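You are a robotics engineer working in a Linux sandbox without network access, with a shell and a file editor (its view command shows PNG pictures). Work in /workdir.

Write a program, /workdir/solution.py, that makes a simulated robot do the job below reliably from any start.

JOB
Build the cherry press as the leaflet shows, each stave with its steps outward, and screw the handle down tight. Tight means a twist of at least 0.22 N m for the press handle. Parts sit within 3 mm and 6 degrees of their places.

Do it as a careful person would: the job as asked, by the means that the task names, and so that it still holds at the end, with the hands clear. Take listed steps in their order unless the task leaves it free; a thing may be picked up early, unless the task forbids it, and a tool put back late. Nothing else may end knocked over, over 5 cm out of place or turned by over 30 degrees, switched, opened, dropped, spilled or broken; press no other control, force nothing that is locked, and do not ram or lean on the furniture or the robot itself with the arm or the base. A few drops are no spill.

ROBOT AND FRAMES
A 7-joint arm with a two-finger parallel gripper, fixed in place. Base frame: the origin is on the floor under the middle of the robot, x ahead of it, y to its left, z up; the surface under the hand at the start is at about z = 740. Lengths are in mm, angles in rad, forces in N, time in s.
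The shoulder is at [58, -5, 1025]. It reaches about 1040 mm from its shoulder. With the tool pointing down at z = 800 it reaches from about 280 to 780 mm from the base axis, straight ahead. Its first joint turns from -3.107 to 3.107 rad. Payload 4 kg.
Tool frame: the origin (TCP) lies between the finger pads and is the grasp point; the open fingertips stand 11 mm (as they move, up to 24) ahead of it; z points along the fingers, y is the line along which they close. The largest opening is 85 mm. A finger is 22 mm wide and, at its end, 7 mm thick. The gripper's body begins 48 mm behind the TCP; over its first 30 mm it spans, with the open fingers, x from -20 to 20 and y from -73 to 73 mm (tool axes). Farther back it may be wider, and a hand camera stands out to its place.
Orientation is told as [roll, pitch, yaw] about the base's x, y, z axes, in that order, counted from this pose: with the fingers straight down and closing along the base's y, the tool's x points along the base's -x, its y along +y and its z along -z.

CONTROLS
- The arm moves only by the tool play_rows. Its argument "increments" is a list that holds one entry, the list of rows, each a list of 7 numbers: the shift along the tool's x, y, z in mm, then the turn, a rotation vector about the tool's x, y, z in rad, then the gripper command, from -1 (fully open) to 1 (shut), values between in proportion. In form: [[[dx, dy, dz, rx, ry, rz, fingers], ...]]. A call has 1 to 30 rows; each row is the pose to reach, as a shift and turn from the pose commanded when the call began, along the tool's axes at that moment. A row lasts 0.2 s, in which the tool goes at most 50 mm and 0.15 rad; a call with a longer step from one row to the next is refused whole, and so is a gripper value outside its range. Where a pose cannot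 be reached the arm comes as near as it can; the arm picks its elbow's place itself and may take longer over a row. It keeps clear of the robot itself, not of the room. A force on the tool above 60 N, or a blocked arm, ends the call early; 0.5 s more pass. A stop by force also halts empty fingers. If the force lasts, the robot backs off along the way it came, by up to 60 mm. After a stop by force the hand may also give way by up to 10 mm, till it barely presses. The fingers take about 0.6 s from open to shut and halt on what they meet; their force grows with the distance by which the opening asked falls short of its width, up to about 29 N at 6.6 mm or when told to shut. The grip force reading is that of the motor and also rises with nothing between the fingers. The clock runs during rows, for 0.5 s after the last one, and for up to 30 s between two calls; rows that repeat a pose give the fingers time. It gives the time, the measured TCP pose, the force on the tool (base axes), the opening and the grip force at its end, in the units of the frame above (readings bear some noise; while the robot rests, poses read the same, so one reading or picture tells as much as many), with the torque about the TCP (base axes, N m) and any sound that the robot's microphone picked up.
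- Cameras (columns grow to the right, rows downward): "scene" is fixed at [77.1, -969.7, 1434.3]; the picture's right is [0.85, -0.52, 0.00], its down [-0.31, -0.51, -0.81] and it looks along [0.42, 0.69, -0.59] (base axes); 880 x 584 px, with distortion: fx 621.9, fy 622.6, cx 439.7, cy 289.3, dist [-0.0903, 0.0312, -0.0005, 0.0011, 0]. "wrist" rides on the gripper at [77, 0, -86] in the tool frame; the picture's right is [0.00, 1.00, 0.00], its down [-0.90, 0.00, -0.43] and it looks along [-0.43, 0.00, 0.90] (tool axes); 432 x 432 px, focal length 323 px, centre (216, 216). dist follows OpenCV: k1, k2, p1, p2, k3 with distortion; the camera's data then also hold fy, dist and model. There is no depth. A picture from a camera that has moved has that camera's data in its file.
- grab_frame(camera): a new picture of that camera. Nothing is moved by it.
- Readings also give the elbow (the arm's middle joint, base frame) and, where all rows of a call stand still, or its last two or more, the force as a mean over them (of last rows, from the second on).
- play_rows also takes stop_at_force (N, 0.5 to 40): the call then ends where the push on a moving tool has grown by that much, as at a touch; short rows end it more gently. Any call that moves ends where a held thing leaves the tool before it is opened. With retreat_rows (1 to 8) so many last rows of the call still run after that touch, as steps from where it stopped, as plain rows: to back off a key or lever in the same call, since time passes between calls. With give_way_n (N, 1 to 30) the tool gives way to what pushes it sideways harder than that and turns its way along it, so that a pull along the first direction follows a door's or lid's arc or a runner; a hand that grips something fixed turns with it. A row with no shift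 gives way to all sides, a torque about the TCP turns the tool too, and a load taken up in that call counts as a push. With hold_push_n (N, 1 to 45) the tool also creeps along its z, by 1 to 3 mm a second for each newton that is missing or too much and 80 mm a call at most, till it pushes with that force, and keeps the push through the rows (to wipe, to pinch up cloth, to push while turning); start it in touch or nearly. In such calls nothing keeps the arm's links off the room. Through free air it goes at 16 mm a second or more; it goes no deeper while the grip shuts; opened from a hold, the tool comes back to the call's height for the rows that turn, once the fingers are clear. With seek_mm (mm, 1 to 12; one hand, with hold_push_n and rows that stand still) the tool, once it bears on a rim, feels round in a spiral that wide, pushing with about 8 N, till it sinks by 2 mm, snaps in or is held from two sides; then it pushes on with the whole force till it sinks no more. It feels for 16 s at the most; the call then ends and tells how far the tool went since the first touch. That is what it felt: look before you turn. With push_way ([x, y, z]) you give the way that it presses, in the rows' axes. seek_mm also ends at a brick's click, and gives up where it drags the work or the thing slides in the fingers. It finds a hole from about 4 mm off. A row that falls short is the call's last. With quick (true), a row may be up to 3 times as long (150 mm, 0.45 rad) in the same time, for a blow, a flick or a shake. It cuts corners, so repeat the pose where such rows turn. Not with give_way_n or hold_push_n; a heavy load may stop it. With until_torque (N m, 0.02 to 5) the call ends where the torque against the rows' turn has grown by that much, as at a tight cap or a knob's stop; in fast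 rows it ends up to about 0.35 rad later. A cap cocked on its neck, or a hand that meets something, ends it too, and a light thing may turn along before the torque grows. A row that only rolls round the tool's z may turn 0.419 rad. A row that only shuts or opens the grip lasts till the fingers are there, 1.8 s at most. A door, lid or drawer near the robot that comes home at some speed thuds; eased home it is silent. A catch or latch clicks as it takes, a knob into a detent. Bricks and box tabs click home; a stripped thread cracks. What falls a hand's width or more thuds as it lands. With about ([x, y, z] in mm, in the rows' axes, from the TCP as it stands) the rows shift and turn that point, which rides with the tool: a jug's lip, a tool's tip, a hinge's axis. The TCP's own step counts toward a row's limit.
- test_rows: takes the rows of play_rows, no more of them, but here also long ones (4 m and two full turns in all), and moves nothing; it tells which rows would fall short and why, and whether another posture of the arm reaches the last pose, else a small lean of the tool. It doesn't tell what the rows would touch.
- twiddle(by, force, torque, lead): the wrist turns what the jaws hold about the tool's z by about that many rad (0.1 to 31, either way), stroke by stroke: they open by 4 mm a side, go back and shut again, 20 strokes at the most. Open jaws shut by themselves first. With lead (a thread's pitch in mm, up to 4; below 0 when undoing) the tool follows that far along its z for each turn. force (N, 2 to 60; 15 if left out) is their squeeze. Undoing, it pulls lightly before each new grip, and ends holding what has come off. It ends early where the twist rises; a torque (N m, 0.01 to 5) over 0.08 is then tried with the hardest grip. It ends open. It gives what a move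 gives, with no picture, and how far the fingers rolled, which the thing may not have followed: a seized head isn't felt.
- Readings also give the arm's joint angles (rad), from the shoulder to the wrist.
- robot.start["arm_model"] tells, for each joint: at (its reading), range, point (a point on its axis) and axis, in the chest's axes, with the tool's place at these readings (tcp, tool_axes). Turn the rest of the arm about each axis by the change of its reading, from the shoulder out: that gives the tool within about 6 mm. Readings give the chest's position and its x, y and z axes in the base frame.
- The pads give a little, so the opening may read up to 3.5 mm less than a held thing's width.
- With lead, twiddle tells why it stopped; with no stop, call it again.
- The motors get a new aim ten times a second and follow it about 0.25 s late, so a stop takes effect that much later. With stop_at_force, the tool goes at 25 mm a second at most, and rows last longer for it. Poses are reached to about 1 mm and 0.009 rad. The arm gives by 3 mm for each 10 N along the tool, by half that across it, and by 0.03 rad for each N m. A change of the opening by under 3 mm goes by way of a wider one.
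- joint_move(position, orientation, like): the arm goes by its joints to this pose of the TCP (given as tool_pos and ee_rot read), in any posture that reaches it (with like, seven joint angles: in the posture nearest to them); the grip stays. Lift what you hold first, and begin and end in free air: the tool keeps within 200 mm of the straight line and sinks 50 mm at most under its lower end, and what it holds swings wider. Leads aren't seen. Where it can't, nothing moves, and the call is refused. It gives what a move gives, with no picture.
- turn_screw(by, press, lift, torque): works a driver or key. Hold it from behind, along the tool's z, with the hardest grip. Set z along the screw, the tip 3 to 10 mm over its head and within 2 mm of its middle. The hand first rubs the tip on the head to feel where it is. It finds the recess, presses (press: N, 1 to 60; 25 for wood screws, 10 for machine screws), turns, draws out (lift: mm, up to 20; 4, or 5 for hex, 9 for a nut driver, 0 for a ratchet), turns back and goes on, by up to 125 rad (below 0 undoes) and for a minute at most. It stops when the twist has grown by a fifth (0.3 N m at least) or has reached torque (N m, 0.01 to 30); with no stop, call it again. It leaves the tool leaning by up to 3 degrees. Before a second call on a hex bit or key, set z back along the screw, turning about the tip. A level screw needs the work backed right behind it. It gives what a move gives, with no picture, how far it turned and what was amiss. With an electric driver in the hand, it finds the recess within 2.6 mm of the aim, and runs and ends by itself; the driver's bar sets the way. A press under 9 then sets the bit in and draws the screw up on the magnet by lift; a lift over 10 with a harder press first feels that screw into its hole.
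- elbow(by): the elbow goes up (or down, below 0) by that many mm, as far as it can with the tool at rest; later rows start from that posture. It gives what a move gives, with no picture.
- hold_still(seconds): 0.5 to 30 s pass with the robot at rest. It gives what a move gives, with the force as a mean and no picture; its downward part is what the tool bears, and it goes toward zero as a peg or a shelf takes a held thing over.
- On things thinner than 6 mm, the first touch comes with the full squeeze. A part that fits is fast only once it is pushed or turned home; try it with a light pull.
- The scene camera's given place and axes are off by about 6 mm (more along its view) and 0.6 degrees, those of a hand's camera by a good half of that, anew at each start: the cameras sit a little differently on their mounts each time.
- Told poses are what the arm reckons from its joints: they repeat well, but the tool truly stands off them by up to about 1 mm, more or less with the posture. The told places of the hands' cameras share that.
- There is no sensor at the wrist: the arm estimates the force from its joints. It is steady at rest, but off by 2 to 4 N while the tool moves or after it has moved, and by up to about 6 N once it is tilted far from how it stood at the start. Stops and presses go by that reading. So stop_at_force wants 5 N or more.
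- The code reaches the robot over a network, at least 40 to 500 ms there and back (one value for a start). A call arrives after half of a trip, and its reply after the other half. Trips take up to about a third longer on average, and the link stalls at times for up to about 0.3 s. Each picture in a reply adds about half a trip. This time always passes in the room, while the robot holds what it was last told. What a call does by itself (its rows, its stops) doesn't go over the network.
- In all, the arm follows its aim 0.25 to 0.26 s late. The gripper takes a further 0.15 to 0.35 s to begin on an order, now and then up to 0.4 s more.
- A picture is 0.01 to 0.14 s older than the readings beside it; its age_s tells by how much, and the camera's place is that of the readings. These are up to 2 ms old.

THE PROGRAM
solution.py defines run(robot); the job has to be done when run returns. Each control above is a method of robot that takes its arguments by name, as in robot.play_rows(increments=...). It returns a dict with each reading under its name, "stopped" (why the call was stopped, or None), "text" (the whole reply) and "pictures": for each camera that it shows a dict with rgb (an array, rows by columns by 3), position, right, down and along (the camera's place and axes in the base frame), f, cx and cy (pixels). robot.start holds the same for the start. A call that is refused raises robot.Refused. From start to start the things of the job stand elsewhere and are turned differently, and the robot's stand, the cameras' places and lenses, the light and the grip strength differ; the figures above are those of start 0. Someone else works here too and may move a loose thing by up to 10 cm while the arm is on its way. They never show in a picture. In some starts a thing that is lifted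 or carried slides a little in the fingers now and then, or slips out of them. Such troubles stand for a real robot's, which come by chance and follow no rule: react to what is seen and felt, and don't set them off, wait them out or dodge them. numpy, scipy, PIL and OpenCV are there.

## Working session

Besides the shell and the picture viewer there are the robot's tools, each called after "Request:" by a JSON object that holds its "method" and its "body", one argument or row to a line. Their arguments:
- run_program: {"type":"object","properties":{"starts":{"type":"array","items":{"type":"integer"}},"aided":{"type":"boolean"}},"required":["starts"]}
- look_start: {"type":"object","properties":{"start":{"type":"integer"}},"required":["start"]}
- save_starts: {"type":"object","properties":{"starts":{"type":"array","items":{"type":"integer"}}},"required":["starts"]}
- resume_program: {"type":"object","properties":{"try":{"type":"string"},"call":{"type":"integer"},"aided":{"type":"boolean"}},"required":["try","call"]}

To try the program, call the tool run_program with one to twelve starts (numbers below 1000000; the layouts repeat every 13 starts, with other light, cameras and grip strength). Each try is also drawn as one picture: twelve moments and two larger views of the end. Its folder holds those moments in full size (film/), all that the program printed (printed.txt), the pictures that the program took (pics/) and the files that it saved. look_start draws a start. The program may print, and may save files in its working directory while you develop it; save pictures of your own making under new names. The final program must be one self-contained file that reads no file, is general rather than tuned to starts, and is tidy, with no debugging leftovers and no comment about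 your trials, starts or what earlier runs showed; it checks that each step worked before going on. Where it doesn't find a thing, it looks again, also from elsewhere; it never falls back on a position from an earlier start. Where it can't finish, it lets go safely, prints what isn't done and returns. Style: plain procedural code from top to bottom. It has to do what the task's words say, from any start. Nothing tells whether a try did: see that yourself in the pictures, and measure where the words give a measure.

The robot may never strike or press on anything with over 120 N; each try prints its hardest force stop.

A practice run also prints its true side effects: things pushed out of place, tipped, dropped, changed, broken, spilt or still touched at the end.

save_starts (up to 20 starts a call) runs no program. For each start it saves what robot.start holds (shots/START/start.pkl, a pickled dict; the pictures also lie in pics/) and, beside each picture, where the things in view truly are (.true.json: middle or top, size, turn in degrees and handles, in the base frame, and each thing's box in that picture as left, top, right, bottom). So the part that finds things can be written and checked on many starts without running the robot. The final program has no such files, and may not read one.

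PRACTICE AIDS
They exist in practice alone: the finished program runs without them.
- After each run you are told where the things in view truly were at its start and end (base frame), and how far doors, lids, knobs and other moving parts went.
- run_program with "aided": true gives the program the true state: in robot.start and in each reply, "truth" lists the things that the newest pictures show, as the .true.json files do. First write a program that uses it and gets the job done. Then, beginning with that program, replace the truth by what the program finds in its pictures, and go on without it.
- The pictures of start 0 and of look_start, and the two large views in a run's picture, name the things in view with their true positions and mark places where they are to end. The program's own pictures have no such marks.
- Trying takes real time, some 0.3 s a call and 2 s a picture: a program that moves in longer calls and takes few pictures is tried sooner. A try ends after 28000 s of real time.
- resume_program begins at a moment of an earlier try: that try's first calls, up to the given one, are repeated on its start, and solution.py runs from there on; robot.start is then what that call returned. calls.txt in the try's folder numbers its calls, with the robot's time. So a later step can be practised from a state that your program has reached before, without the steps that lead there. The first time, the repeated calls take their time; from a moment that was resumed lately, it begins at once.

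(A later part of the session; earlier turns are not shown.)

```bash
cd /workdir && cat src/40_arm.py src/50_paths.py
```

```text
# ---------------------------------------------------------------- the arm

JOINT_LOW = np.array([-2.6, -0.9, 0.16, -2.7, 0.28, -2.97])  # joints 1, 2, 4, 5, 6, 7; joint 3 stays at zero
JOINT_HIGH = np.array([2.6, 1.75, 2.42, 2.7, 1.97, 2.97])
DOWN = frame((-1, 0, 0), (0, 1, 0), (0, 0, -1))


def learn_arm(start):
    points = np.array(start["arm_model"]["point"] + [start["arm_model"]["tcp"]]) + start["chest position"]
    S["shoulder"] = np.r_[points[0, :2], points[1, 2]]
    S["links"] = length(points[[3, 5, 7]] - points[[1, 3, 5]])


def joints_for(T, slack=0.0):
    """The posture with the elbow up that reaches a tool pose, or None."""
    upper, fore, hand = S["links"]
    wrist = T[:3, 3] - hand * T[:3, 2] - S["shoulder"]
    cosine = (wrist @ wrist - upper ** 2 - fore ** 2) / (2 * upper * fore)
    if abs(cosine) >= 1 or np.hypot(*wrist[:2]) < 170 - 200 * slack:
        return None
    elbow, base = np.arccos(cosine), heading(wrist)
    lift = np.arctan2(np.hypot(*wrist[:2]), wrist[2]) - np.arctan2(fore * np.sin(elbow), upper + fore * cosine)
    M = (turn(z=base) @ turn(y=lift + elbow))[:3, :3].T @ T[:3, :3]
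    q = np.array([base, lift, elbow, -heading(M[:, 2]), np.arccos(np.clip(M[2, 2], -1, 1)), heading(M[2])])
    return q if np.all((q > JOINT_LOW - slack) & (q < JOINT_HIGH + slack)) else None


def pose_for(q):
    """Tool pose, elbow and wrist for a posture."""
    upper, fore, hand = S["links"]
    elbow = shift(*S["shoulder"]) @ turn(z=q[0]) @ turn(y=q[1]) @ shift(z=upper)
    wrist = elbow @ turn(y=q[2]) @ shift(z=fore)
    return wrist @ turn(z=-q[3]) @ turn(y=q[4]) @ turn(z=PI - q[5]) @ shift(z=hand), elbow[:3, 3], wrist[:3, 3]


def strain(q):
    """Grows as a posture nears the end of a joint."""
    return np.sum(np.maximum(0, 1 - np.minimum(q - JOINT_LOW, JOINT_HIGH - q) / 0.3) ** 2)


def joints_now():
    return np.delete(S["reply"]["joint angles"], 2)


def note(reply):
    T = shift(*reply["tool_pos"])
    T[:3, :3] = Rotation.from_euler("xyz", reply["ee_rot"]).as_matrix()
    S.update(reply=reply, tool=T @ DOWN, opening=reply["grip_width"])
    return reply


def play(poses, **options):
    """Takes the tool through poses, one to a row. Tells whether it got to the end unhindered."""
    for first in range(0, len(poses), 30):
        steps = [inverse(S["aim"]) @ T for T in poses[first:first + 30]]
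        rows = [[*map(float, D[:3, 3]), *map(float, rotation_vector(D)), S["fingers"]] for D in steps]
        reply = note(S["robot"].play_rows(increments=[rows], **options))
        S["aim"] = poses[first + len(rows) - 1]
        gap, angle = difference(S["tool"], S["aim"])
        if reply["stopped"] or gap > 3 + 0.6 * length(reply["force"]) or angle > 0.03 + 0.05 * length(reply["moment"]):
            S["aim"] = S["tool"]
            return False
    return True


def paced(poses, speed=1.0):
    """Rows along a fine chain of poses, starting and ending gently."""
    effort = [max(gap / 43, angle / 0.118, 1e-6) for gap, angle in map(difference, poses, poses[1:])]
    done = np.r_[0, np.cumsum(effort)] / speed
    for count in itertools.count(1):
        steps = np.minimum(1, 0.35 * np.minimum(np.arange(count) + 1, count - np.arange(count)))
        if steps.sum() >= done[-1]:
            break
    rows = []
    for place in np.interp(np.cumsum(steps) / steps.sum() * done[-1], done, np.arange(len(poses))):
        k = min(int(place), len(poses) - 2)
        D = inverse(poses[k]) @ poses[k + 1]
        rows.append(poses[k] @ shift(*D[:3, 3] * (place - k)) @ turn(*rotation_vector(D) * (place - k)))
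    return rows


def glide(T, speed=1.0, **options):
    """A straight move of the tool."""
    return play(paced([S["aim"], T], speed), **options)


def aim_fingers(opening):
    S["fingers"] = float(np.clip(1 - opening / 42.5, -1, 1))


def set_fingers(opening):
    aim_fingers(opening)
    play([S["aim"]] * 2)


def snapshot():
    view = make_view(S["robot"].grab_frame(camera="wrist")["pictures"]["wrist"], S["opening"])
    S["tool"] = view["pose"]
    return view


def scene_view():
    return make_view(S["robot"].grab_frame(camera="scene")["pictures"]["scene"])


# ---------------------------------------------------------------- keeping clear

def cloud_without(*left_out):
    """Points on everything that stands on the table, but for some things."""
    skins = [apply(item["pose"], skin_of(item["kind"])) for item in things_without(*left_out)]
    return np.vstack([S["clutter"]] + skins)


def things_without(*left_out):
    return [item for item in S["things"] if all(item is not other for other in left_out)]


def gap_to(model, T, cloud, far, mirrored=False):
    """Least distance from points to a model at a pose, or to it and its mirror image in y; no more than far."""
    local = T[:3, :3].T @ cloud.T - (T[:3, 3] @ T[:3, :3])[:, None]
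    if mirrored:
        local[1] = np.abs(local[1])
    for k in (2, 0, 1):
        local = local[:, (local[k] > model["low"][k] - far) & (local[k] < model["high"][k] + far)]
    return min(far, distance_to(model, local.T).min()) if local.size else far


def lowest(model, T):
    """Height of a model's lowest point over the table."""
    return (model["hull"] @ T[2, :3]).min() + T[2, 3] - TABLE


def hand_gap(T, opening, cloud, far=25.0):
    return gap_to(hand_model(round(opening)), T, cloud, far, True)


def hand_height(T, opening):
    model = hand_model(round(opening))
    return min(lowest(model, T), lowest(model, T @ np.diag([1, -1, 1, 1])))


def arm_gap(q, cloud):
    """Least distance of the forearm from the table and from what stands high on it."""
    _, elbow, wrist = pose_for(q)
    high = cloud[cloud[:, 2] > min(elbow[2], wrist[2]) - 90] - wrist
    share = np.clip(high @ (elbow - wrist) / S["links"][1] ** 2, 0, 1)
    return min(length(high - share[:, None] * (elbow - wrist)).min(initial=999), wrist[2] - TABLE) - 65


def clearance(q, cloud):
    """Least distance of the arm, the hand and what it holds from everything else, up to 25 mm.

    Height over the table counts for less, so that they also pass over a part that has been moved unseen.
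    """
    T = pose_for(q)[0]
    gaps = [hand_gap(T, S["opening"], cloud), 0.43 * hand_height(T, S["opening"]), arm_gap(q, cloud)]
    if S["held"]:
        model, pose = S["held"]["model"], T @ S["in hand"]
        gaps += [gap_to(model, pose, cloud, 25.0), 0.5 * lowest(model, pose)]
    return min(gaps)


def inside_table(points):
    """How far points are inside the table's outline."""
    return -(np.asarray(points)[..., :2] @ S["outline"][:, :2].T + S["outline"][:, 2]).max(-1)


def raised(q, height, cloud):
    """A posture that holds the tool so much higher, moved aside as far as a clear way there takes; in a list, if any."""
    T = pose_for(q)[0]
    offsets = sorted(itertools.product((0, -40, -80, 60, -130, -200, 120, -280), (0, 70, -70, 140, -140)), key=length)
    for outward, aside in offsets:
        higher = joints_for(shift(*apply(turn(z=q[0]), (outward, aside, height))) @ T, 0.04)
        if higher is not None and np.abs(higher - q).max() < 1.8 and is_clear([q, higher], cloud):
            return [higher]
    return []


def is_clear(corners, cloud):
    postures = chain(corners)[1:]
    return all(clearance(q, cloud) > 18 for k in range(5) for q in postures[k::5])


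def chain(corners):
    """Close postures along straight lines between some."""
    legs = [np.linspace(a, b, int(np.abs(b - a) @ [35, 35, 28, 16, 18, 8] / 1.5) + 2)[1:]
            for a, b in zip(corners, corners[1:])]
    return np.vstack([corners[0]] + legs)


def route_cost(corners):
    """Short routes are best, and those that carry a part low, over the table and not over the press."""
    postures = chain(corners)
    cost = len(postures) + 3.0 * len(corners)
    if S["held"]:
        places = np.array([apply(pose_for(q)[0] @ S["in hand"], S["held"]["model"]["middle"]) for q in postures[::3]])
        cost += 20 * np.sum(inside_table(places) < 40) + np.sum(places[:, 2] - TABLE) / 150
        cost += 20 * np.sum(ramp(length(places[:, :2] - S["pan"]["pose"][:2, 3]), 190, 110))
    return cost


def free_air(T, cloud, opening=None):
    """The nearest pose with room all round, also for that opening, to which a clear straight move leads from T."""
    def room_at(P, slack):
        q = joints_for(P, slack)
        return -999 if q is None else clearance(q, cloud)

    def can_open(P):
        return opening is None or min(hand_gap(P, opening, cloud), hand_height(P, opening)) > 10

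    first, up, back = room_at(T, 0.5), np.array([0, 0, 1.0]), -T[:3, 2]
    if first > 23 and can_open(T):
        return T
    sides = [up + share * turn(z=k * PI / 4)[:3, 0] for share in (0.5, 1.5, 6) for k in range(8)]
    best = np.inf, None
    for way in map(unit, [up, up + back, back] + sides):
        cost = 0
        for far in range(8, 180, 8):
            P = shift(*far * way) @ T
            room = room_at(P, 0.1)
            cost += 32 - room
            if room < min(0.7 * first, first - 1.5) or cost > best[0]:
                break
            if room > 23 and can_open(P):
                best = cost, P
                break
    return best[1]


def back_out(opening=None):
    """Takes the hand into free air, and there sets the fingers if an opening is given."""
    cloud = cloud_without()
    out = free_air(S["aim"], cloud, opening)
    if out is None:
        report("no way out")
        out = shift(z=60) @ S["aim"] @ shift(z=-40)
    clear = out is S["aim"] or glide(out, 0.45) or not S["reply"]["stopped"] and clearance(posture_now(), cloud) > 15
    if opening is not None and abs(opening - S["opening"]) > 1:
        set_fingers(opening)
    return clear


def find_route(start, goal, cloud):
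    """Postures between which the arm can go straight, from one to another in free air."""
    if not S["held"] and is_clear([start, goal], cloud):
        return [start, goal]
    ups, downs = ([[]] + [raised(q, height, cloud) for height in (50, 110, 190, 290)] for q in (start, goal))
    routes = [[start, *up, *down, goal] for up in ups for down in downs]
    for up, down in zip(ups, downs):
        a, b = (up or [start])[0], (down or [goal])[0]
        for outward, height in ((0, 0), (90, 0), (-90, 0), (-170, 0), (0, 60), (-90, 150)):
            half = pose_for((a + b) / 2)[0]
            half[:3, 3] = (pose_for(a)[0][:3, 3] + pose_for(b)[0][:3, 3]) / 2
            middle = joints_for(shift(*outward * unit(half[:2, 3]), height) @ half)
            if middle is not None:
                routes.append([start, *up, middle, *down, goal])
    return next((corners for corners in sorted(routes, key=route_cost) if is_clear(corners, cloud)), None)


def swing_to(q):
    """Goes straight to a posture by the joints. Tells whether it got there, or None if that is refused."""
    T = pose_for(q)[0]
    angles = Rotation.from_matrix((T @ DOWN)[:3, :3]).as_euler("xyz")
    try:
        note(S["robot"].joint_move(position=T[:3, 3].tolist(), orientation=angles.tolist(),
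                                   like=np.insert(q, 2, 0).tolist()))
    except S["robot"].Refused as why:
        report("refused", str(why)[:200])
        return None
    arrived = not S["reply"]["stopped"] and difference(S["tool"], T)[0] < 3
    S["aim"] = T if arrived else S["tool"]
    return arrived


def go_leg(a, b):
    """Goes from one posture to another. Long legs go by the joints, because rows would let the elbow wander."""
    if np.abs(b - a)[[0, 3, 5]].max() < 0.3:
        return play(paced([S["aim"]] + [pose_for(q)[0] for q in chain([a, b])[1:]], 0.8))
    first, half, last = (pose_for(q)[0][:3, 3] for q in (a, (a + b) / 2, b))
    plain = np.abs(b - a).max() < 2.4 and length(half - (first + last) / 2) < 150 and half[2] > min(first[2], last[2]) - 25
    arrived = swing_to(b) if plain else None
    return go_leg(a, (a + b) / 2) and go_leg((a + b) / 2, b) if arrived is None else arrived


def posture_now():
    q = joints_for(S["tool"], 0.5)
    if q is None:
        return joints_now()
    return joints_now() + wrap(q - joints_now())


def travel(T):
    """Takes the tool to a pose by a clear route. Tells whether it got there."""
    cloud = cloud_without()
    entry = free_air(T, cloud)
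    if entry is None or not back_out():
        report("no entry", entry is None)
        return False
    corners = find_route(posture_now(), joints_for(entry, 0.5), cloud)
    if corners is None:
        report("no route")
        return False
    return all(go_leg(a, b) for a, b in zip(corners, corners[1:])) and (entry is T or glide(T, 0.45))


# ---------------------------------------------------------------- choosing views

def share_in_sight(points, eye, others):
    return np.mean(trace(others, eye, points - eye)[0] > 0.98)


def look_at(points, distance, slant, earlier=(), ignore=(), twist=0.0):
    """Takes a picture of some points from about that distance and that slant, unlike the earlier views.

    With twist, the hand is also to be turned unlike in those. Gives None where no view is to be had.
    """
    points = np.atleast_2d(points)
    target, here, options = points.mean(0), posture_now(), []
    old_ways = [unit(camera_of(view)[:3, 3] - target) for view in earlier]
    others = [item for item in things_without(*ignore) if apply(item["pose"], item["model"]["hull"])[:, 2].max() > 795]
    to_tool = turn(x=-0.08) @ inverse(S["mount"])
    for lean, side in [(0, 0)] + list(itertools.product((14, 27, 40, 52), range(0, 360, 30))):
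        way = turn(-lean * DEG * np.sin(side * DEG), lean * DEG * np.cos(side * DEG))
        cost = abs(lean - slant) / 22 + sum(6 * max(0, 1 - length(way[:3, 2] - old) / 0.6) for old in old_ways)
        cost += 8 * (1 - share_in_sight(points, target + distance * way[:3, 2], others))
        for extra, roll in itertools.product((0, 50, 110, 200), range(0, 360, 30)):
            T = shift(*target) @ way @ shift(z=distance + extra) @ turn(z=roll * DEG) @ DOWN @ to_tool
            q = joints_for(T)
            if q is not None:
                alike = sum(max(0, 1 - difference(T, view["pose"])[1] / 1.5) for view in earlier) if twist else 0
                options.append((cost + extra / 45 + strain(q) + 0.5 * length(q - here) + twist * alike, T, q))
    cloud, tries = cloud_without(), 0
    for _, T, q in sorted(options, key=lambda option: option[0]):
        if clearance(q, cloud) >= 25 and hand_height(T, S["opening"]) > 60:
            if travel(T):
                view = snapshot()
                return dict(view, carried=[thing(S["held"]["kind"], view["pose"] @ S["in hand"])] if S["held"] else [])
            tries += 1
            if tries == 3:
                break
    return None
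```

```bash
cd /workdir && cat src/80_skills.py src/90_main.py; cat dev/harness.py
```

```text
# ---------------------------------------------------------------- handling parts

# Heights over its place at which a part is checked on its way down; a hoop would tilt in the fingers unfelt.
STOPS = {"wide hoop": [37, 0.5], "narrow hoop": [20, 0.5], "handle": [-1.5]}


def report(*words):
    pass


def creep(corners, force):
    """Moves slowly through (pose, mm a row) corners, or till the push has grown by that force."""
    poses = [S["aim"]]
    for T, step in corners:
        gap, angle = difference(poses[-1], T)
        poses += between(poses[-1], T, int(max(gap / step, angle / 0.05)) + 1)
    return play(poses[1:], stop_at_force=force)


def refit(item, view, firmness):
    """A copy of a thing, fitted to one more view."""
    others = things_without(item) + ([S["held"]] if S["held"] and S["held"] is not item else [])
    fresh = thing(item["kind"], item["pose"])
    fit([fresh], [view], (7, 4, 2.5, 2), firmness, others)
    return judge(fresh, [view], others)


def squared_up(hold):
    """The nearest hold that has the gripped faces flat on both pads."""
    across = (hold @ S["way"]["axes"])[:3, 1]
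    if S["way"]["flat"]:
        hold = about((0, 0, 15), turn(*np.cross(across * np.sign(across[1]), [0, 1, 0]))) @ hold
    return shift(y=-(hold @ S["way"]["axes"])[1, 3]) @ hold


def still_held():
    if S["held"] and S["opening"] < max(1.5, 0.45 * S["way"]["width"]):
        print(f"The {S['held']['kind']} slipped out of the fingers.")
        S["held"] = None
    return S["held"] is not None


def fit_hold(view, moves, slide, swing, twist=0.004):
    """The best fit of the held part from guesses that move it in the fingers, in axes with z downhill on the pads.

    It may slide downhill, swing on the pads and twist between them by so much.
    """
    item, view, tool, fits = S["held"], view | {"in shadow": True}, view["pose"], []
    pads = shift(z=fingertip(S["opening"]) - 6) @ turn(y=np.arctan2(-tool[2, 0], -tool[2, 2]))
    aside = 0.5 + slide * min(1, length(tool[2, :3] - S["first up"]) + 3 * twist)
    twist = twist if S["way"]["flat"] else max(twist, swing)
    for move in moves:
        item["pose"] = tool @ pads @ move @ inverse(pads) @ S["as gripped"]
        pivot = (tool @ pads)[:3, 3] - middle_of(item)
        fits.append(refit(item, view, leeway((aside, 0.3 + 10 * twist, slide), (twist, swing, twist), tool @ pads, pivot)))
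    return max(fits, key=lambda each: each["merit"])


def check_hold():
    """Finds how the held part sits in the fingers. Gives the view, or None if the part is gone.

    One picture tells little about depth, so the part counts as having slid or swung only where that fits clearly better.
    """
    if not still_held():
        return None
    item, view = S["held"], snapshot()
    slides = [shift(z=far) for far in (4, 10, 17, 25, -5)] + [shift(x=6), shift(x=-6)]
    swings = [shift(z=far) @ turn(y=angle) for far in (0, 7) for angle in (0, 0.12, -0.12, 0.3, -0.3)]
    twists = [shift(z=far) @ turn(*angle * axis) for far in (4, 16) for angle in (0.25, -0.25) for axis in np.eye(3)]
    best = firm = fit_hold(view, [np.eye(4)], 0.5, 0.008)
    for moves, freedom, tried_below, margin in ((slides[:1], (6, 0.008), 1, 0.025), (swings[:1], (0.7, 0.2), 1, 0.05),
                                                (slides[1:], (6, 0.008), 0.7, 0.08), (swings[1:], (3, 0.2), 0.6, 0.15),
                                                (twists, (6, 0.3, 0.3), 0.5, 0.15)):
        if best["edges"] < tried_below:
            other = fit_hold(view, moves, *freedom)
            if other["edges"] > max(0.45, best["edges"] + margin) and other["merit"] > max(20, best["merit"] + 220 * margin):
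                report("slid", freedom, best["edges"], other["edges"], best["merit"], other["merit"])
                best = other
    report("hold", best["edges"], apply(inverse(view["pose"]), middle_of(best)) - apply(S["in hand"], item["model"]["middle"]), rotation_vector(inverse(view["pose"]) @ best["pose"] @ inverse(S["in hand"])) / DEG, S["opening"])
    item.update(best, unsure=best["edges"] < 0.4 and support(best, [view], S["things"])[1] > 60)
    S["in hand"] = inverse(view["pose"]) @ best["pose"]
    if best is not firm:
        S["as gripped"] = S["in hand"]
    return view


def pick(item, grasp):
    """Takes up a part, unless it is no longer where it was. Tells whether it is held."""
    T, way, width = grasp["tool"], grasp["entry"]["way"], grasp["way"]["width"]
    back_out(grasp["entry"]["opening"])
    if not travel(shift(*way) @ T):
        return False
    fresh = refit(item, snapshot(), leeway((2, 2, 0.05), (1e-3, 1e-3, 0.03)))
    offset = middle_of(fresh) - middle_of(item)
    report("pregrasp", fresh["edges"], fresh["colour"], offset)
    if fresh["edges"] < 0.42 or length(offset) > 4:
        return False
    T = shift(*offset) @ T
    if creep([(shift(*8 * unit(way)) @ T, 5), (T, 3)], 8):
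        set_fingers(0)
        if width - 4.5 < S["opening"] < width + 2.5 and S["opening"] > 1.5:
            forget(item)
            S.update({"held": item, "way": grasp["way"], "first up": T[2, :3], "found again": []})
            S["in hand"] = S["as gripped"] = squared_up(inverse(S["tool"]) @ T @ grasp["hold"])
            play(paced([T] + [shift(*step) @ T for step in grasp["lift"]], 0.3))
            return check_hold() is not None
        report("bad grip", S["opening"], width)
        set_fingers(max(grasp["entry"]["opening"], S["opening"] + 6))
    item.setdefault("missed", []).append(T)
    glide(shift(*way) @ T, 0.5)
    return False


def plan_delivery(goals):
    """The best of some goals for the part as it is held now, and the hand's way out from there."""
    cloud, here = cloud_without(), posture_now()
    costs = [delivery_cost(S["way"], S["in hand"], target, here) for target in goals]
    options = [(cost + target.get("later", 3), cost, target) for cost, target in zip(costs, goals) if cost is not None]
    best = 99, None, None
    for outlook, cost, target in sorted(options, key=lambda option: option[0]):
        leave = outlook < best[0] and check_delivery(S["held"]["kind"], S["way"], S["in hand"], target, cloud)
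        if leave and cost + leave["cost"] < best[0]:
            best = cost + leave["cost"], target, leave
    return best[1:]


def let_go(leave):
    item = S["held"]
    play([S["tool"]])
    item["pose"] = S["tool"] @ S["in hand"]
    set_fingers(leave["opening"])
    S["things"].append(item)
    S["held"] = None
    glide(shift(*leave["way"]) @ S["aim"], 0.4)


def sight_goal(target, view):
    """A goal's pose as this view shows it, which makes up for the arm's own error; None if its fixture has moved."""
    fixture = target["fixture"]
    if fixture is None:
        return target["pose"]
    seen = refit(fixture, view, leeway((0.8, 0.8, 1.5), (0.003, 0.003, 0.01)))
    pose = seen["pose"] @ target["seat"]
    report("fixture", seen["edges"], pose[:3, 3] - target["pose"][:3, 3], rotation_vector(pose @ inverse(target["pose"])) / DEG)
    if seen["edges"] < (0.55 if fixture is S["pan"] else 0.7) or length((pose - target["pose"])[:2, 3]) > 3:
        return None if support(fixture, [view], S["things"])[1] > 80 else target["pose"]
    return pose


def hover_over(target):
    """Brings the held part over a goal, looking at both before going in close. Gives the goal's pose as seen there."""
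    hold = S["in hand"]
    T = shift(z=target["drop"] + 25) @ target["pose"] @ inverse(hold)
    outside = free_air(T, cloud_without())
    if outside is None or not travel(outside):
        return None
    for stop in [T] if outside is T else [outside, T]:
        view = (stop is outside or glide(T, 0.45)) and check_hold()
        gap, angle = difference(inverse(hold), inverse(S["in hand"]))
        if not view or gap > 4 or angle > 3 * DEG or S["held"]["unsure"] and target["fixture"]:
            return None
        pose = sight_goal(target, view)
        if pose is None and relocate(target["fixture"]):
            return None
    return target["pose"] if pose is None else pose


def let_down(pose, drop):
    """Lets the held part down into a pose. Tells whether it is seen to be there."""
    item = S["held"]
    if not item["unsure"]:
        glide(shift(z=drop + 6) @ pose @ inverse(S["in hand"]), 0.4)
    for height in STOPS.get(item["kind"], [-5]) if drop else [-25 if item["unsure"] else -4]:
        T = pose @ inverse(S["in hand"])
        corners = [(shift(z=drop - 5) @ T, 2.5), (shift(z=height + 8) @ T, 5)] if drop > max(0, height + 19) else []
        creep(corners + [(shift(z=height) @ T, 2.5)], 9)
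        report("down", height, S["tool"][:3, 3] - T[:3, 3], S["reply"]["force"], S["reply"]["moment"])
        if check_hold() is None:
            return False
        above = (apply(item["pose"], item["model"]["hull"]) - apply(pose, item["model"]["hull"]))[:, 2].max()
        if above > max(height, 0) + {"handle": 2.5, "stave": 6.5}.get(item["kind"], 4) and (drop or not item["unsure"]):
            report("high", above)
            return False
        drop = height
    return True


def deliver(goals):
    """Brings the held part to the best of some goals, still holding it. Gives that goal and the way out, or None."""
    offsets = [(0, 0), (0, 0), (2, 0), (-2, 0), (0, 1.5), (0, -1.5)]  # along the camera's sight and across it
    for _ in range(9):
        if not offsets or not still_held():
            break
        goals = [dict(target, pose=target["fixture"]["pose"] @ target["seat"]) if target["fixture"] else target
                 for target in goals if not (target["fixture"] and S["held"]["unsure"])]
        target, leave = plan_delivery(goals)
        if target is None:
            break
        before = S["aim"]
        pose = hover_over(target)
        if pose is not None:
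            above, offset = S["tool"][2, 3], turn(z=heading(S["tool"][:, 1]) - PI / 2)[:3, :2] @ offsets.pop(0)
            if let_down(shift(*offset) @ pose, target["drop"]):
                return target, leave
            glide(shift(z=max(5, above - S["tool"][2, 3])) @ S["tool"], 0.3)
            if target["fixture"] and len(offsets) == 5 and still_held():
                relocate(target["fixture"])
        if S["aim"] is before or pose is not None and not target["fixture"]:
            goals = [other for other in goals if other is not target]
    return None, None


# ---------------------------------------------------------------- screwing the handle down

def twist_now():
    return S["reply"]["moment"][2] - np.median(S["idle twists"])


def turn_handle(handle):
    """One stroke with the gripped handle. Tells whether the twist has risen to tight."""
    axis, angle = S["pan"]["pose"][:3, 3], np.clip(joints_now()[5] + 2, 1.2, 4.5)
    step = 0.13 if handle["pose"][2, 3] > TABLE + HANDLE_FOOT + 3 else 0.07
    angles = np.linspace(0, angle, int(angle / step) + 2)[1:]
    free = play([shift(z=-a * LEAD) @ about(axis, turn(z=-a)) @ S["aim"] for a in angles], until_torque=0.5)
    report("turn", free, S["tool"][:3, 3] - axis, S["reply"]["force"], twist_now(), S["opening"])
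    for _ in range(0 if free and twist_now() < 0.4 else 16):
        play([about(axis, turn(z=-0.035)) @ S["aim"]] * 3)
        report("twist", twist_now(), S["opening"])
        if twist_now() > TWIST:
            return True
    return False


def handle_grip(handle):
    """The tool pose that holds the handle on the spindle by its hub, with the wrist turned back."""
    T = shift(*S["pan"]["pose"][:2, 3], handle["pose"][2, 3] + 33) @ turn(z=heading(handle["pose"][:, 0])) @ DOWN
    q = joints_for(T, 0.02)
    return T if q is not None and q[5] > -0.16 else T @ turn(z=PI)


def sight_handle(handle):
    """Brings the open hand over the handle on the spindle, and finds its turn and height. Tells whether it is there."""
    T = shift(z=34) @ handle_grip(handle)
    if difference(T, S["aim"])[0] < 10:
        angle = (-rotation_vector(inverse(S["aim"]) @ T)[2] + 1) % (2 * PI) - 1
        play([S["aim"] @ turn(z=-a) for a in np.linspace(0, angle, int(abs(angle) / 0.36) + 2)])
    elif not (back_out(52) and travel(T)):
        return False
    S["idle twists"].append(S["reply"]["moment"][2])
    view, firmness = snapshot(), leeway((0.5, 0.5, 3), (1e-3, 1e-3, 0.2))
    seen = refit(handle, view, firmness)
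    if seen["edges"] < GOOD["handle"]:
        guesses = [handle["pose"] @ turn(z=angle * DEG) for angle in range(0, 180, 9)]
        seen = best_fit("handle", guesses, [view], things_without(handle), firmness)
    report("handle", seen, seen["pose"][:3, 3] - S["pan"]["pose"][:3, 3], difference(seen["pose"], handle["pose"])[1] / DEG)
    handle.update(seen, seat=inverse(S["pan"]["pose"]) @ seen["pose"])
    return seen["edges"] > 0.45


def screw_down(handle):
    """Turns the handle on the spindle by half turns till it is seen to be down and felt to be tight."""
    S["idle twists"], felt = [S["reply"]["moment"][2]], False
    for _ in range(22):
        if S["held"]:
            felt = turn_handle(handle)
            let_go(dict(opening=52, way=(0, 0, 34)))
        if not sight_handle(handle):
            handle.pop("seat", None)
            return False
        if felt and handle["pose"][2, 3] < TABLE + HANDLE_FOOT + 2.5:
            return True
        T = handle_grip(handle)
        if creep([(shift(z=26) @ T, 5), (T, 5)], 10):
            set_fingers(0)
            forget(handle)
            S.update({"held": handle, "in hand": inverse(T) @ handle["pose"]})
        else:
            glide(shift(z=34) @ T, 0.5)
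    if S["held"]:
        let_go(dict(opening=52, way=(0, 0, 34)))
    return False


# ---------------------------------------------------------------- the job

STEPS = ["stave"] * 8 + ["wide hoop", "narrow hoop", "plunger", "block", "block", "collar", "handle"]


def checkpoint():
    pass


def choose(kind):
    """The loose part of a kind that is best taken next: one already on its way, else a high one that can be gripped."""
    def rank(item):
        cloud = around(cloud_without(item), middle_of(item))
        free = any(check_grasp(item, grasp, cloud) and grasp["entry"]["cost"] < 2.5 for grasp in grasps_of(item))
        return (30 * item.get("failures", 0) - 100 * item.get("moved", False) - 45 * free - middle_of(item)[2]
                + 200 * max(0, 0.65 - item["edges"]))
    return min(loose(kind), key=rank, default=None)


def set_aside():
    """Stands the held part in the rack or lays it on the table. Gives that goal and the way out, or None."""
    item, cloud = S["held"], cloud_without()
    item["pose"] = S["tool"] @ S["in hand"]
    onward = rack_goals(cloud) if item["kind"] == "stave" else press_goals(item["kind"])
    goals = table_goals(item, cloud, onward)
    attitude = frame(*item["pose"][:3, :3].T)
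    places = [apply(target["pose"], item["model"]["middle"]) for target in goals[::12]]
    anyhow = [goal(laid(item["kind"], attitude, place, yaw * DEG, lift), 0, rule_for_table, None)
              for place in places for yaw in range(0, 360, 45) for lift in (0, 8)]
    for choice in (onward if item["kind"] == "stave" else [], goals, anyhow):
        target, leave = deliver(choice)
        if target:
            return target, leave
    if S["held"]:
        creep([(shift(z=TABLE - S["tool"][2, 3]) @ S["aim"], 5)], 8)
        let_go(dict(opening=S["opening"] + 12, way=(0, 0, 45)))
    return None, None


def advance(item):
    """Makes one move with a loose part: into the press if that can be done."""
    plan, on_spindle = plan_for(item), length((middle_of(item) - S["pan"]["pose"][:3, 3])[:2]) < 4
    report("plan", item, plan and ((plan["goal"]["fixture"] or {}).get("kind"), plan["grasp"]["way"]["name"], plan["cost"]))
    item["failures"] = item.get("failures", 0) + 1
    if item["kind"] == "handle" and on_spindle:
        S["tight"] = screw_down(item)
        return
    if plan is None or len(item.get("missed", [])) >= 3:
        item["missed"] = []
        nudge(item)
        return
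    target, leave = deliver(plan["goals"]) if pick(item, plan["grasp"]) else (None, None)
    if target is None and S["held"]:
        report("aside")
        target, leave = set_aside()
    if target is None:
        if all(item is not other for other in S["things"]):
            recover(item["kind"], apply(S["tool"] @ S["in hand"], item["model"]["middle"]))
    elif item["kind"] == "handle" and target["fixture"]:
        checkpoint()
        S["tight"] = screw_down(item)
    else:
        let_go(leave)
        item.update(moved=True, sure=target["fixture"] is S["rack"])
        if target["fixture"]:
            item["pose"] = target["fixture"]["pose"] @ target["seat"]
        if target["fixture"] is S["pan"]:
            seen = refit(item, snapshot(), leeway((2, 2, 2), (0.05, 0.05, 0.05)))
            report("left", seen, middle_of(seen) - middle_of(item), rotation_vector(inverse(item["pose"]) @ seen["pose"]) / DEG, is_at(seen, item["pose"]))
            claim_seat(item, seen)


def build_in(kind):
    """Gets one part of a kind into the press. Tells whether that worked."""
    surveys, count = [0.17, 0.08, 0.25], len(built())
    for _ in range(22):
        checkpoint()
        item = choose(kind)
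        if item is None or item.get("failures", 0) > 10:
            if not surveys:
                break
            take_stock(surveys.pop(0))
            if not loose(kind):
                recover(kind, middle_of(S["rack"]))
        elif not (item.pop("sure", False) or inspect(item)):
            recover(kind, middle_of(item))
        elif "seat" not in item:
            advance(item)
        if len(built()) > count:
            return True
    return False


def steps_left():
    steps = list(STEPS)
    for item in built():
        steps.remove(item["kind"])
    return steps


def build_press():
    """Follows the leaflet. The staves are checked again before the hoops close them in, and the whole at the end."""
    for _ in range(2 * len(STEPS)):
        if not steps_left() or not build_in(steps_left()[0]):
            break
        if steps_left()[:1] == ["wide hoop"]:
            check_press()
    check_press()


def run(robot):
    begin(robot)
    if any(take_stock(offset) for offset in (0, 0.17, 0.08)):
        build_press()
    back_out(max(48, S["opening"]))
    if steps_left():
        print("Not done: these parts are not in place:", ", ".join(steps_left()))
    elif not S["tight"]:
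        print("Not done: the handle is on the spindle, but not tight.")
    else:
        print("The press is built and its handle is tight.")

# ======== dev harness
import pickle, time, base64, zlib, traceback
np.set_printoptions(precision=1, suppress=True, linewidth=170)
NAMES={'cherry press pan':'pan','oak stave':'stave','wide hoop':'wide hoop','narrow hoop':'narrow hoop','pressing plunger':'plunger','spacer block':'block','thrust collar':'collar','press handle':'handle'}
D = dict(n=0, truth=[], views=[], log=[], t0=time.time(), calls=[])
CAP = 3000
def _strip(o):
    return {k: v for k, v in o.items() if k != 'model'}
def _state():
    memo = {}
    def c(o):
        if isinstance(o, dict):
            if id(o) not in memo:
                memo[id(o)] = {}
                memo[id(o)].update({k: c(v) for k, v in o.items() if k not in ('model', 'robot')})
            return memo[id(o)]
        if isinstance(o, list): return [c(v) for v in o]
        return o
    return c(S)
def _restore(st):
    S.clear(); S.update(st)
    for it in S['things'] + ([S['held']] if S['held'] else []): it['model'] = model_of(it['kind'])
class Spy:
    def __init__(s, r): s.r = r; s.start = r.start; s.Refused = r.Refused
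    def __getattr__(s, name):
        f = getattr(s.r, name)
        def g(**kw):
            if time.time() - D['t0'] > CAP: raise TimeoutError('dev cap')
            out = f(**kw); D['n'] += 1
            if out.get('truth'): D['truth'] = out['truth']['things'] if isinstance(out['truth'], dict) else out['truth']
            D['calls'].append((D['n'], name, {k: v for k, v in kw.items()}, {k: v for k, v in out.items() if k != 'pictures'}))
            if name == 'grab_frame':
                p = out['pictures'][kw['camera']]
                D['views'].append(dict(n=D['n'], cam=kw['camera'], meta={k: v for k, v in p.items() if k != 'rgb'}, opening=S.get('opening'),
                    things=[_strip(t) for t in S.get('things', [])], held=S.get('held') and _strip(S['held']), hold=S.get('in hand'), mount=S.get('mount'), gain=S.get('hand gain'), truth=D['truth'], png=cv2.imencode('.png', p['rgb'])[1].tobytes()))
            elif out.get('stopped') or 'sound' in out.get('text', ''):
                report('  !', name, out.get('stopped'), out.get('sound') or out.get('sounds') or '')
            return out
        return g
def _vs(it):
    s = '%s e%.2f at%s' % (it['kind'], it.get('edges', 0), middle_of(it).round())
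    c = [t for t in D['truth'] if NAMES.get(t['name']) == it['kind']]
    if c:
        t = min(c, key=lambda t: length(t['centre'] - middle_of(it))); s += ' d%s tilt %.0f/%d' % (middle_of(it) - t['centre'], tilt_of(it['pose']) / DEG, t['tilt'])
    return s
def _fmt(w):
    if isinstance(w, dict) and 'kind' in w: return _vs(w)
    if isinstance(w, (float, np.floating)): return '%.3g' % w
    if isinstance(w, tuple): return '(' + ' '.join(map(_fmt, w)) + ')'
    return str(w)
def report(*words):
    with open('log.txt', 'a') as f: f.write('%d %s\n' % (D['n'], ' '.join(map(_fmt, words))))
def checkpoint():
    pickle.dump(_state(), open('state_%04d.pkl' % D['n'], 'wb')); report('== checkpoint', 'clock', S['reply']['clock'], 'real %.0f cpu %.0f' % (time.time() - D['t0'], time.process_time()))
_run = run
def run(robot):
    spy = Spy(robot)
    try:
        if RESUME:
            _restore(pickle.loads(zlib.decompress(base64.b64decode(RESUME[1])))); D['n'] = RESUME[0]; S['robot'] = spy
            note(spy.hold_still(seconds=0.5))
        dev_main(spy)
    except Exception:
        print(traceback.format_exc()[-60:]); report(traceback.format_exc())
    finally:
        checkpoint()
        pickle.dump(D['views'], open('views.pkl', 'wb')); pickle.dump(D['calls'], open('calls.pkl', 'wb'))
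        print('calls', D['n'], 'real %.0f cpu %.0f' % (time.time() - D['t0'], time.process_time()))
```

```bash
cd /workdir && cat src/65_knowing.py; cat /tmp/dry.txt
```

```text
# ---------------------------------------------------------------- keeping track of the table

def begin(robot):
    S.clear()
    S.update(robot=robot, mount=TOLD_MOUNT, fingers=-1.0, held=None, tight=False, things=[], clutter=np.zeros((0, 3)))
    S["scene mount"] = np.eye(4)
    note(robot.start)
    S["aim"] = S["tool"]
    learn_arm(robot.start)
    glide(shift(z=max(5, 1120 - S["tool"][2, 3])) @ S["tool"])
    for height in (45, 0, 100):
        T = shift(z=height) @ survey_pose(heading(S["tool"][:2, 3] - S["shoulder"][:2]), False)
        if swing_to(joints_for(T)):
            break


def built():
    return [item for item in S["things"] if "seat" in item]


def loose(kind=None):
    return [item for item in S["things"] if "seat" not in item and item["kind"] in ([kind] if kind else KIT)]


def forget(item):
    S["things"] = things_without(item)


def set_pose(item, pose):
    """Notes a thing's new pose; what is built in goes along with the pan."""
    item["pose"] = pose
    for part in built():
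        part["pose"] = S["pan"]["pose"] @ part["seat"]


def landmarks(item):
    """A few points spread over a thing."""
    skin = skin_of(item["kind"])
    points = apply(item["pose"], skin[::len(skin) // 25])
    return points - points.mean(0) + middle_of(item)


def look_around(points, distance, slants, ignore=(), twist=0.0):
    """Pictures of some points from different sides, one for each slant."""
    views = []
    for slant in slants:
        view = look_at(points, distance, slant, views, ignore, twist)
        views += [view] if view else []
    return views


def is_at(item, pose):
    """Tells whether a part, as it was seen, fills a place that it cannot sink below."""
    model = item["model"]
    offset = middle_of(item) - apply(pose, model["middle"])
    corners = apply(inverse(pose) @ shift(*-offset) @ item["pose"], model["hull"])
    return length(offset[:2]) < 3 and -5 < offset[2] < 2.5 and distance_to(model, corners).max() < 0.075 * model["radius"]


def claim_seat(item, seen):
    """Counts a part as built in if it has been seen in one of the places that are due. Tells whether it is."""
    for target in press_goals(item["kind"]):
        if item["kind"] != "handle" and seen["edges"] > 0.42 and is_at(seen, target["pose"]):
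            item.update(seat=target["seat"], pose=target["pose"])
    return "seat" in item


def calibrate(views):
    """Finds the hand camera's true mount, and the way the pan is turned, from views with the hand turned every way.

    The fingertips count too: they are what all the views have in common.
    """
    pan, aloft = S["pan"], shift(z=2000)
    close = look_around(apply(pan["pose"], cylinder(70, 60, 80, 8)), 270, (27, 27, 14, 40, 27), [pan], twist=6)
    common = views[0] | {"tones": np.median([view["tones"] for view in close + views], 0), "pose": aloft, "of fingers": True}
    sure = [item for item in S["things"] if item["edges"] > 0.7 and abs(lowest(item["model"], item["pose"])) < 0.2]
    sure = [pan] + [item for item in sure if item["kind"] in ("rack", "wide hoop", "block", "plunger")]
    fit(sure, close + views, (5, 3), FLAT, S["things"], "mount")
    turns = [pan["pose"] @ turn(z=angle * DEG) for angle in range(0, 360, 15)]
    pan.update(best_fit("pan", turns, close[2:] + views_of(middle_of(pan), views, 1), things_without(pan), FLAT))
    tips = dict(kind="hand", pose=aloft, model=fingertip_model(), firmness=FIXED)
    fit(sure + [tips], close + views + 20 * [common], (7, 3, 2, 2), FLAT, S["things"], "mount")


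def take_stock(offset=0.0):
    """Surveys the table and finds all that is not built in yet. Tells whether the pan and rack were found."""
    back_out(85)
    scene, *views = survey(offset)
    first = "rack" not in S
    if first:
        map_table([scene] + views)
        S["things"] = []
        for kind in ("pan", "rack"):
            item = find(kind, views, S["table middle"], S["table half"], S["things"])
            if item is None:
                return False
            S[kind] = item
            S["things"].append(item)
            fit(S["things"], views, (8, 6, 4, 3, 2), mount="mount")
            judge(item, views, S["things"])
    S["things"] = things_without(*loose())
    missing = list(KIT)
    for item in built():
        missing.remove(item["kind"])
    for kind in missing:
        item = find(kind, views, S["table middle"], S["table half"], S["things"])
        S["things"] += [item] if item else []
    if first:
        fit(S["things"], [scene], (12, 8, 5, 3), FIXED, mount="scene mount")
    map_clutter([scene] + views)
    if first:
        calibrate(views)
    return True


def inspect(item):
    """Looks closely at a loose part and those around it. Tells whether the part is still about."""
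    kind, place, views = item["kind"], middle_of(item), []
    back_out(max(48, S["opening"]))
    for slant in (20, 35, 35):
        view = look_at(landmarks(item), 140 + 1.3 * item["model"]["radius"], slant, views, [item])
        views += [view] if view else []
        if len(views) < 2:
            continue
        others = things_without(item)
        fresh = bed_down(best_fit(kind, [item["pose"]], views, others, FREE), views, others)
        if claim_seat(item, fresh):
            return True
        if fresh["edges"] < GOOD[kind]:
            again = find_anyhow(kind, views, place, 130, others)
            report("again", fresh, again)
            fresh = again if again and again["edges"] > fresh["edges"] and again["merit"] > fresh["merit"] else fresh
        if not is_real(fresh):
            forget(item)
            return False
        moved = length(middle_of(fresh) - middle_of(item))
        item.update(fresh)
        if claim_seat(item, fresh) or fresh["edges"] >= GOOD[kind] and moved < 25:
            break
    if len(views) >= 2:
        review_neighbours(item, views)
        look_for_strays(views, middle_of(item), 110)
    return True


def review_neighbours(item, views):
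    """Brings the places of the rack and the loose parts that these views show up to date."""
    if sum(support(S["rack"], [view], S["things"])[1] > 80 for view in views) >= 2:
        rack = best_fit("rack", [S["rack"]["pose"]], views, things_without(S["rack"]), leeway((1, 1, 0.05), (1e-4, 1e-4, 0.005)))
        if rack["edges"] > 0.75:
            report("rack", rack["edges"], middle_of(rack) - middle_of(S["rack"]))
            set_pose(S["rack"], rack["pose"])
    for other in loose():
        shown = [view for view in views if project(view, landmarks(other))[1].all()]
        if other is item or len(shown) < 2 or support(other, shown, S["things"])[1] < 60:
            continue
        rest = things_without(other)
        fresh = best_fit(other["kind"], [other["pose"]], shown, rest, FREE)
        if fresh["edges"] < 0.5:
            other["edges"] = fresh["edges"]
            fresh = find(other["kind"], views, middle_of(other), 130, rest)
        if fresh and fresh["edges"] > 0.6:
            other.update(bed_down(fresh, shown, rest))


def look_for_strays(views, centre, half):
    """Looks in some views for the parts that are missing or in doubt."""
    for kind in dict.fromkeys(KIT):
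        weakest = min(loose(kind), key=lambda item: item["edges"], default=None)
        missing = sum(item["kind"] == kind for item in S["things"]) < KIT.count(kind)
        if missing or weakest and weakest["edges"] < 0.55:
            stray = find(kind, views, centre, half, S["things"])
            if stray and stray["edges"] > 0.6:
                S["things"] = things_without(None if missing else weakest) + [stray]


def relocate(fixture):
    """Finds the pan or the rack again, at most once for each part that is carried. Tells whether it looked."""
    if fixture["kind"] in S["found again"]:
        return False
    S["found again"].append(fixture["kind"])
    kind, views = fixture["kind"], look_around(landmarks(fixture), 380, (14, 27, 27), [fixture])
    others = things_without(fixture, *built() * (kind == "pan"))
    if len(views) >= 2:
        best = best_fit(kind, [fixture["pose"]], views, things_without(fixture), FLAT)
        if best["edges"] < 0.6:
            best = max(filter(None, [best, find(kind, views, middle_of(fixture), 150, others)]), key=lambda item: item["edges"])
        report("relocate", kind, best["edges"], middle_of(best) - middle_of(fixture))
        set_pose(fixture, best["pose"])
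    return True


def recover(kind, place):
    """Looks for a lost part around a place, then in and around the pan."""
    back_out(70)
    for centre in (place, S["pan"]["pose"][:3, 3]):
        points = cylinder(50, 20, 100, 6) + (centre[0], centre[1], TABLE)
        views = look_around(points, 290, (0, 35, 35), S["things"])
        item = find_anyhow(kind, views, centre, 180, S["things"]) if len(views) >= 2 else None
        report("recover", kind, centre, item)
        if item and item["edges"] > 0.5:
            S["things"].append(dict(item, moved=True))
            return


def check_press():
    """Looks at the press from all round. Parts that are plainly out of place count as loose again."""
    views = look_around(apply(S["pan"]["pose"], cylinder(60, 80, 190, 6)), 260, (27, 40, 40), S["things"])
    pan = thing("pan", S["pan"]["pose"])
    fit([pan], views, (5, 3, 2), leeway((3, 3, 0.05), (1e-4, 1e-4, 0.03)), things_without(S["pan"]))
    set_pose(S["pan"], pan["pose"])
    for item in built():
        others, seen = things_without(item), thing(item["kind"], item["pose"])
        if support(item, views, others)[1] > 60:
            fit([seen], views, (4, 2.5, 2), leeway((1, 1, 1), (0.02, 0.02, 0.02)), others)
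            report("check", judge(seen, views, others), support(item, views, others)[1], middle_of(seen) - middle_of(item), is_at(seen, item["pose"]))
            if judge(seen, views, others)["edges"] < 0.3 or not is_at(seen, item["pose"]):
                report("redo", item)
                del item["seat"]
```

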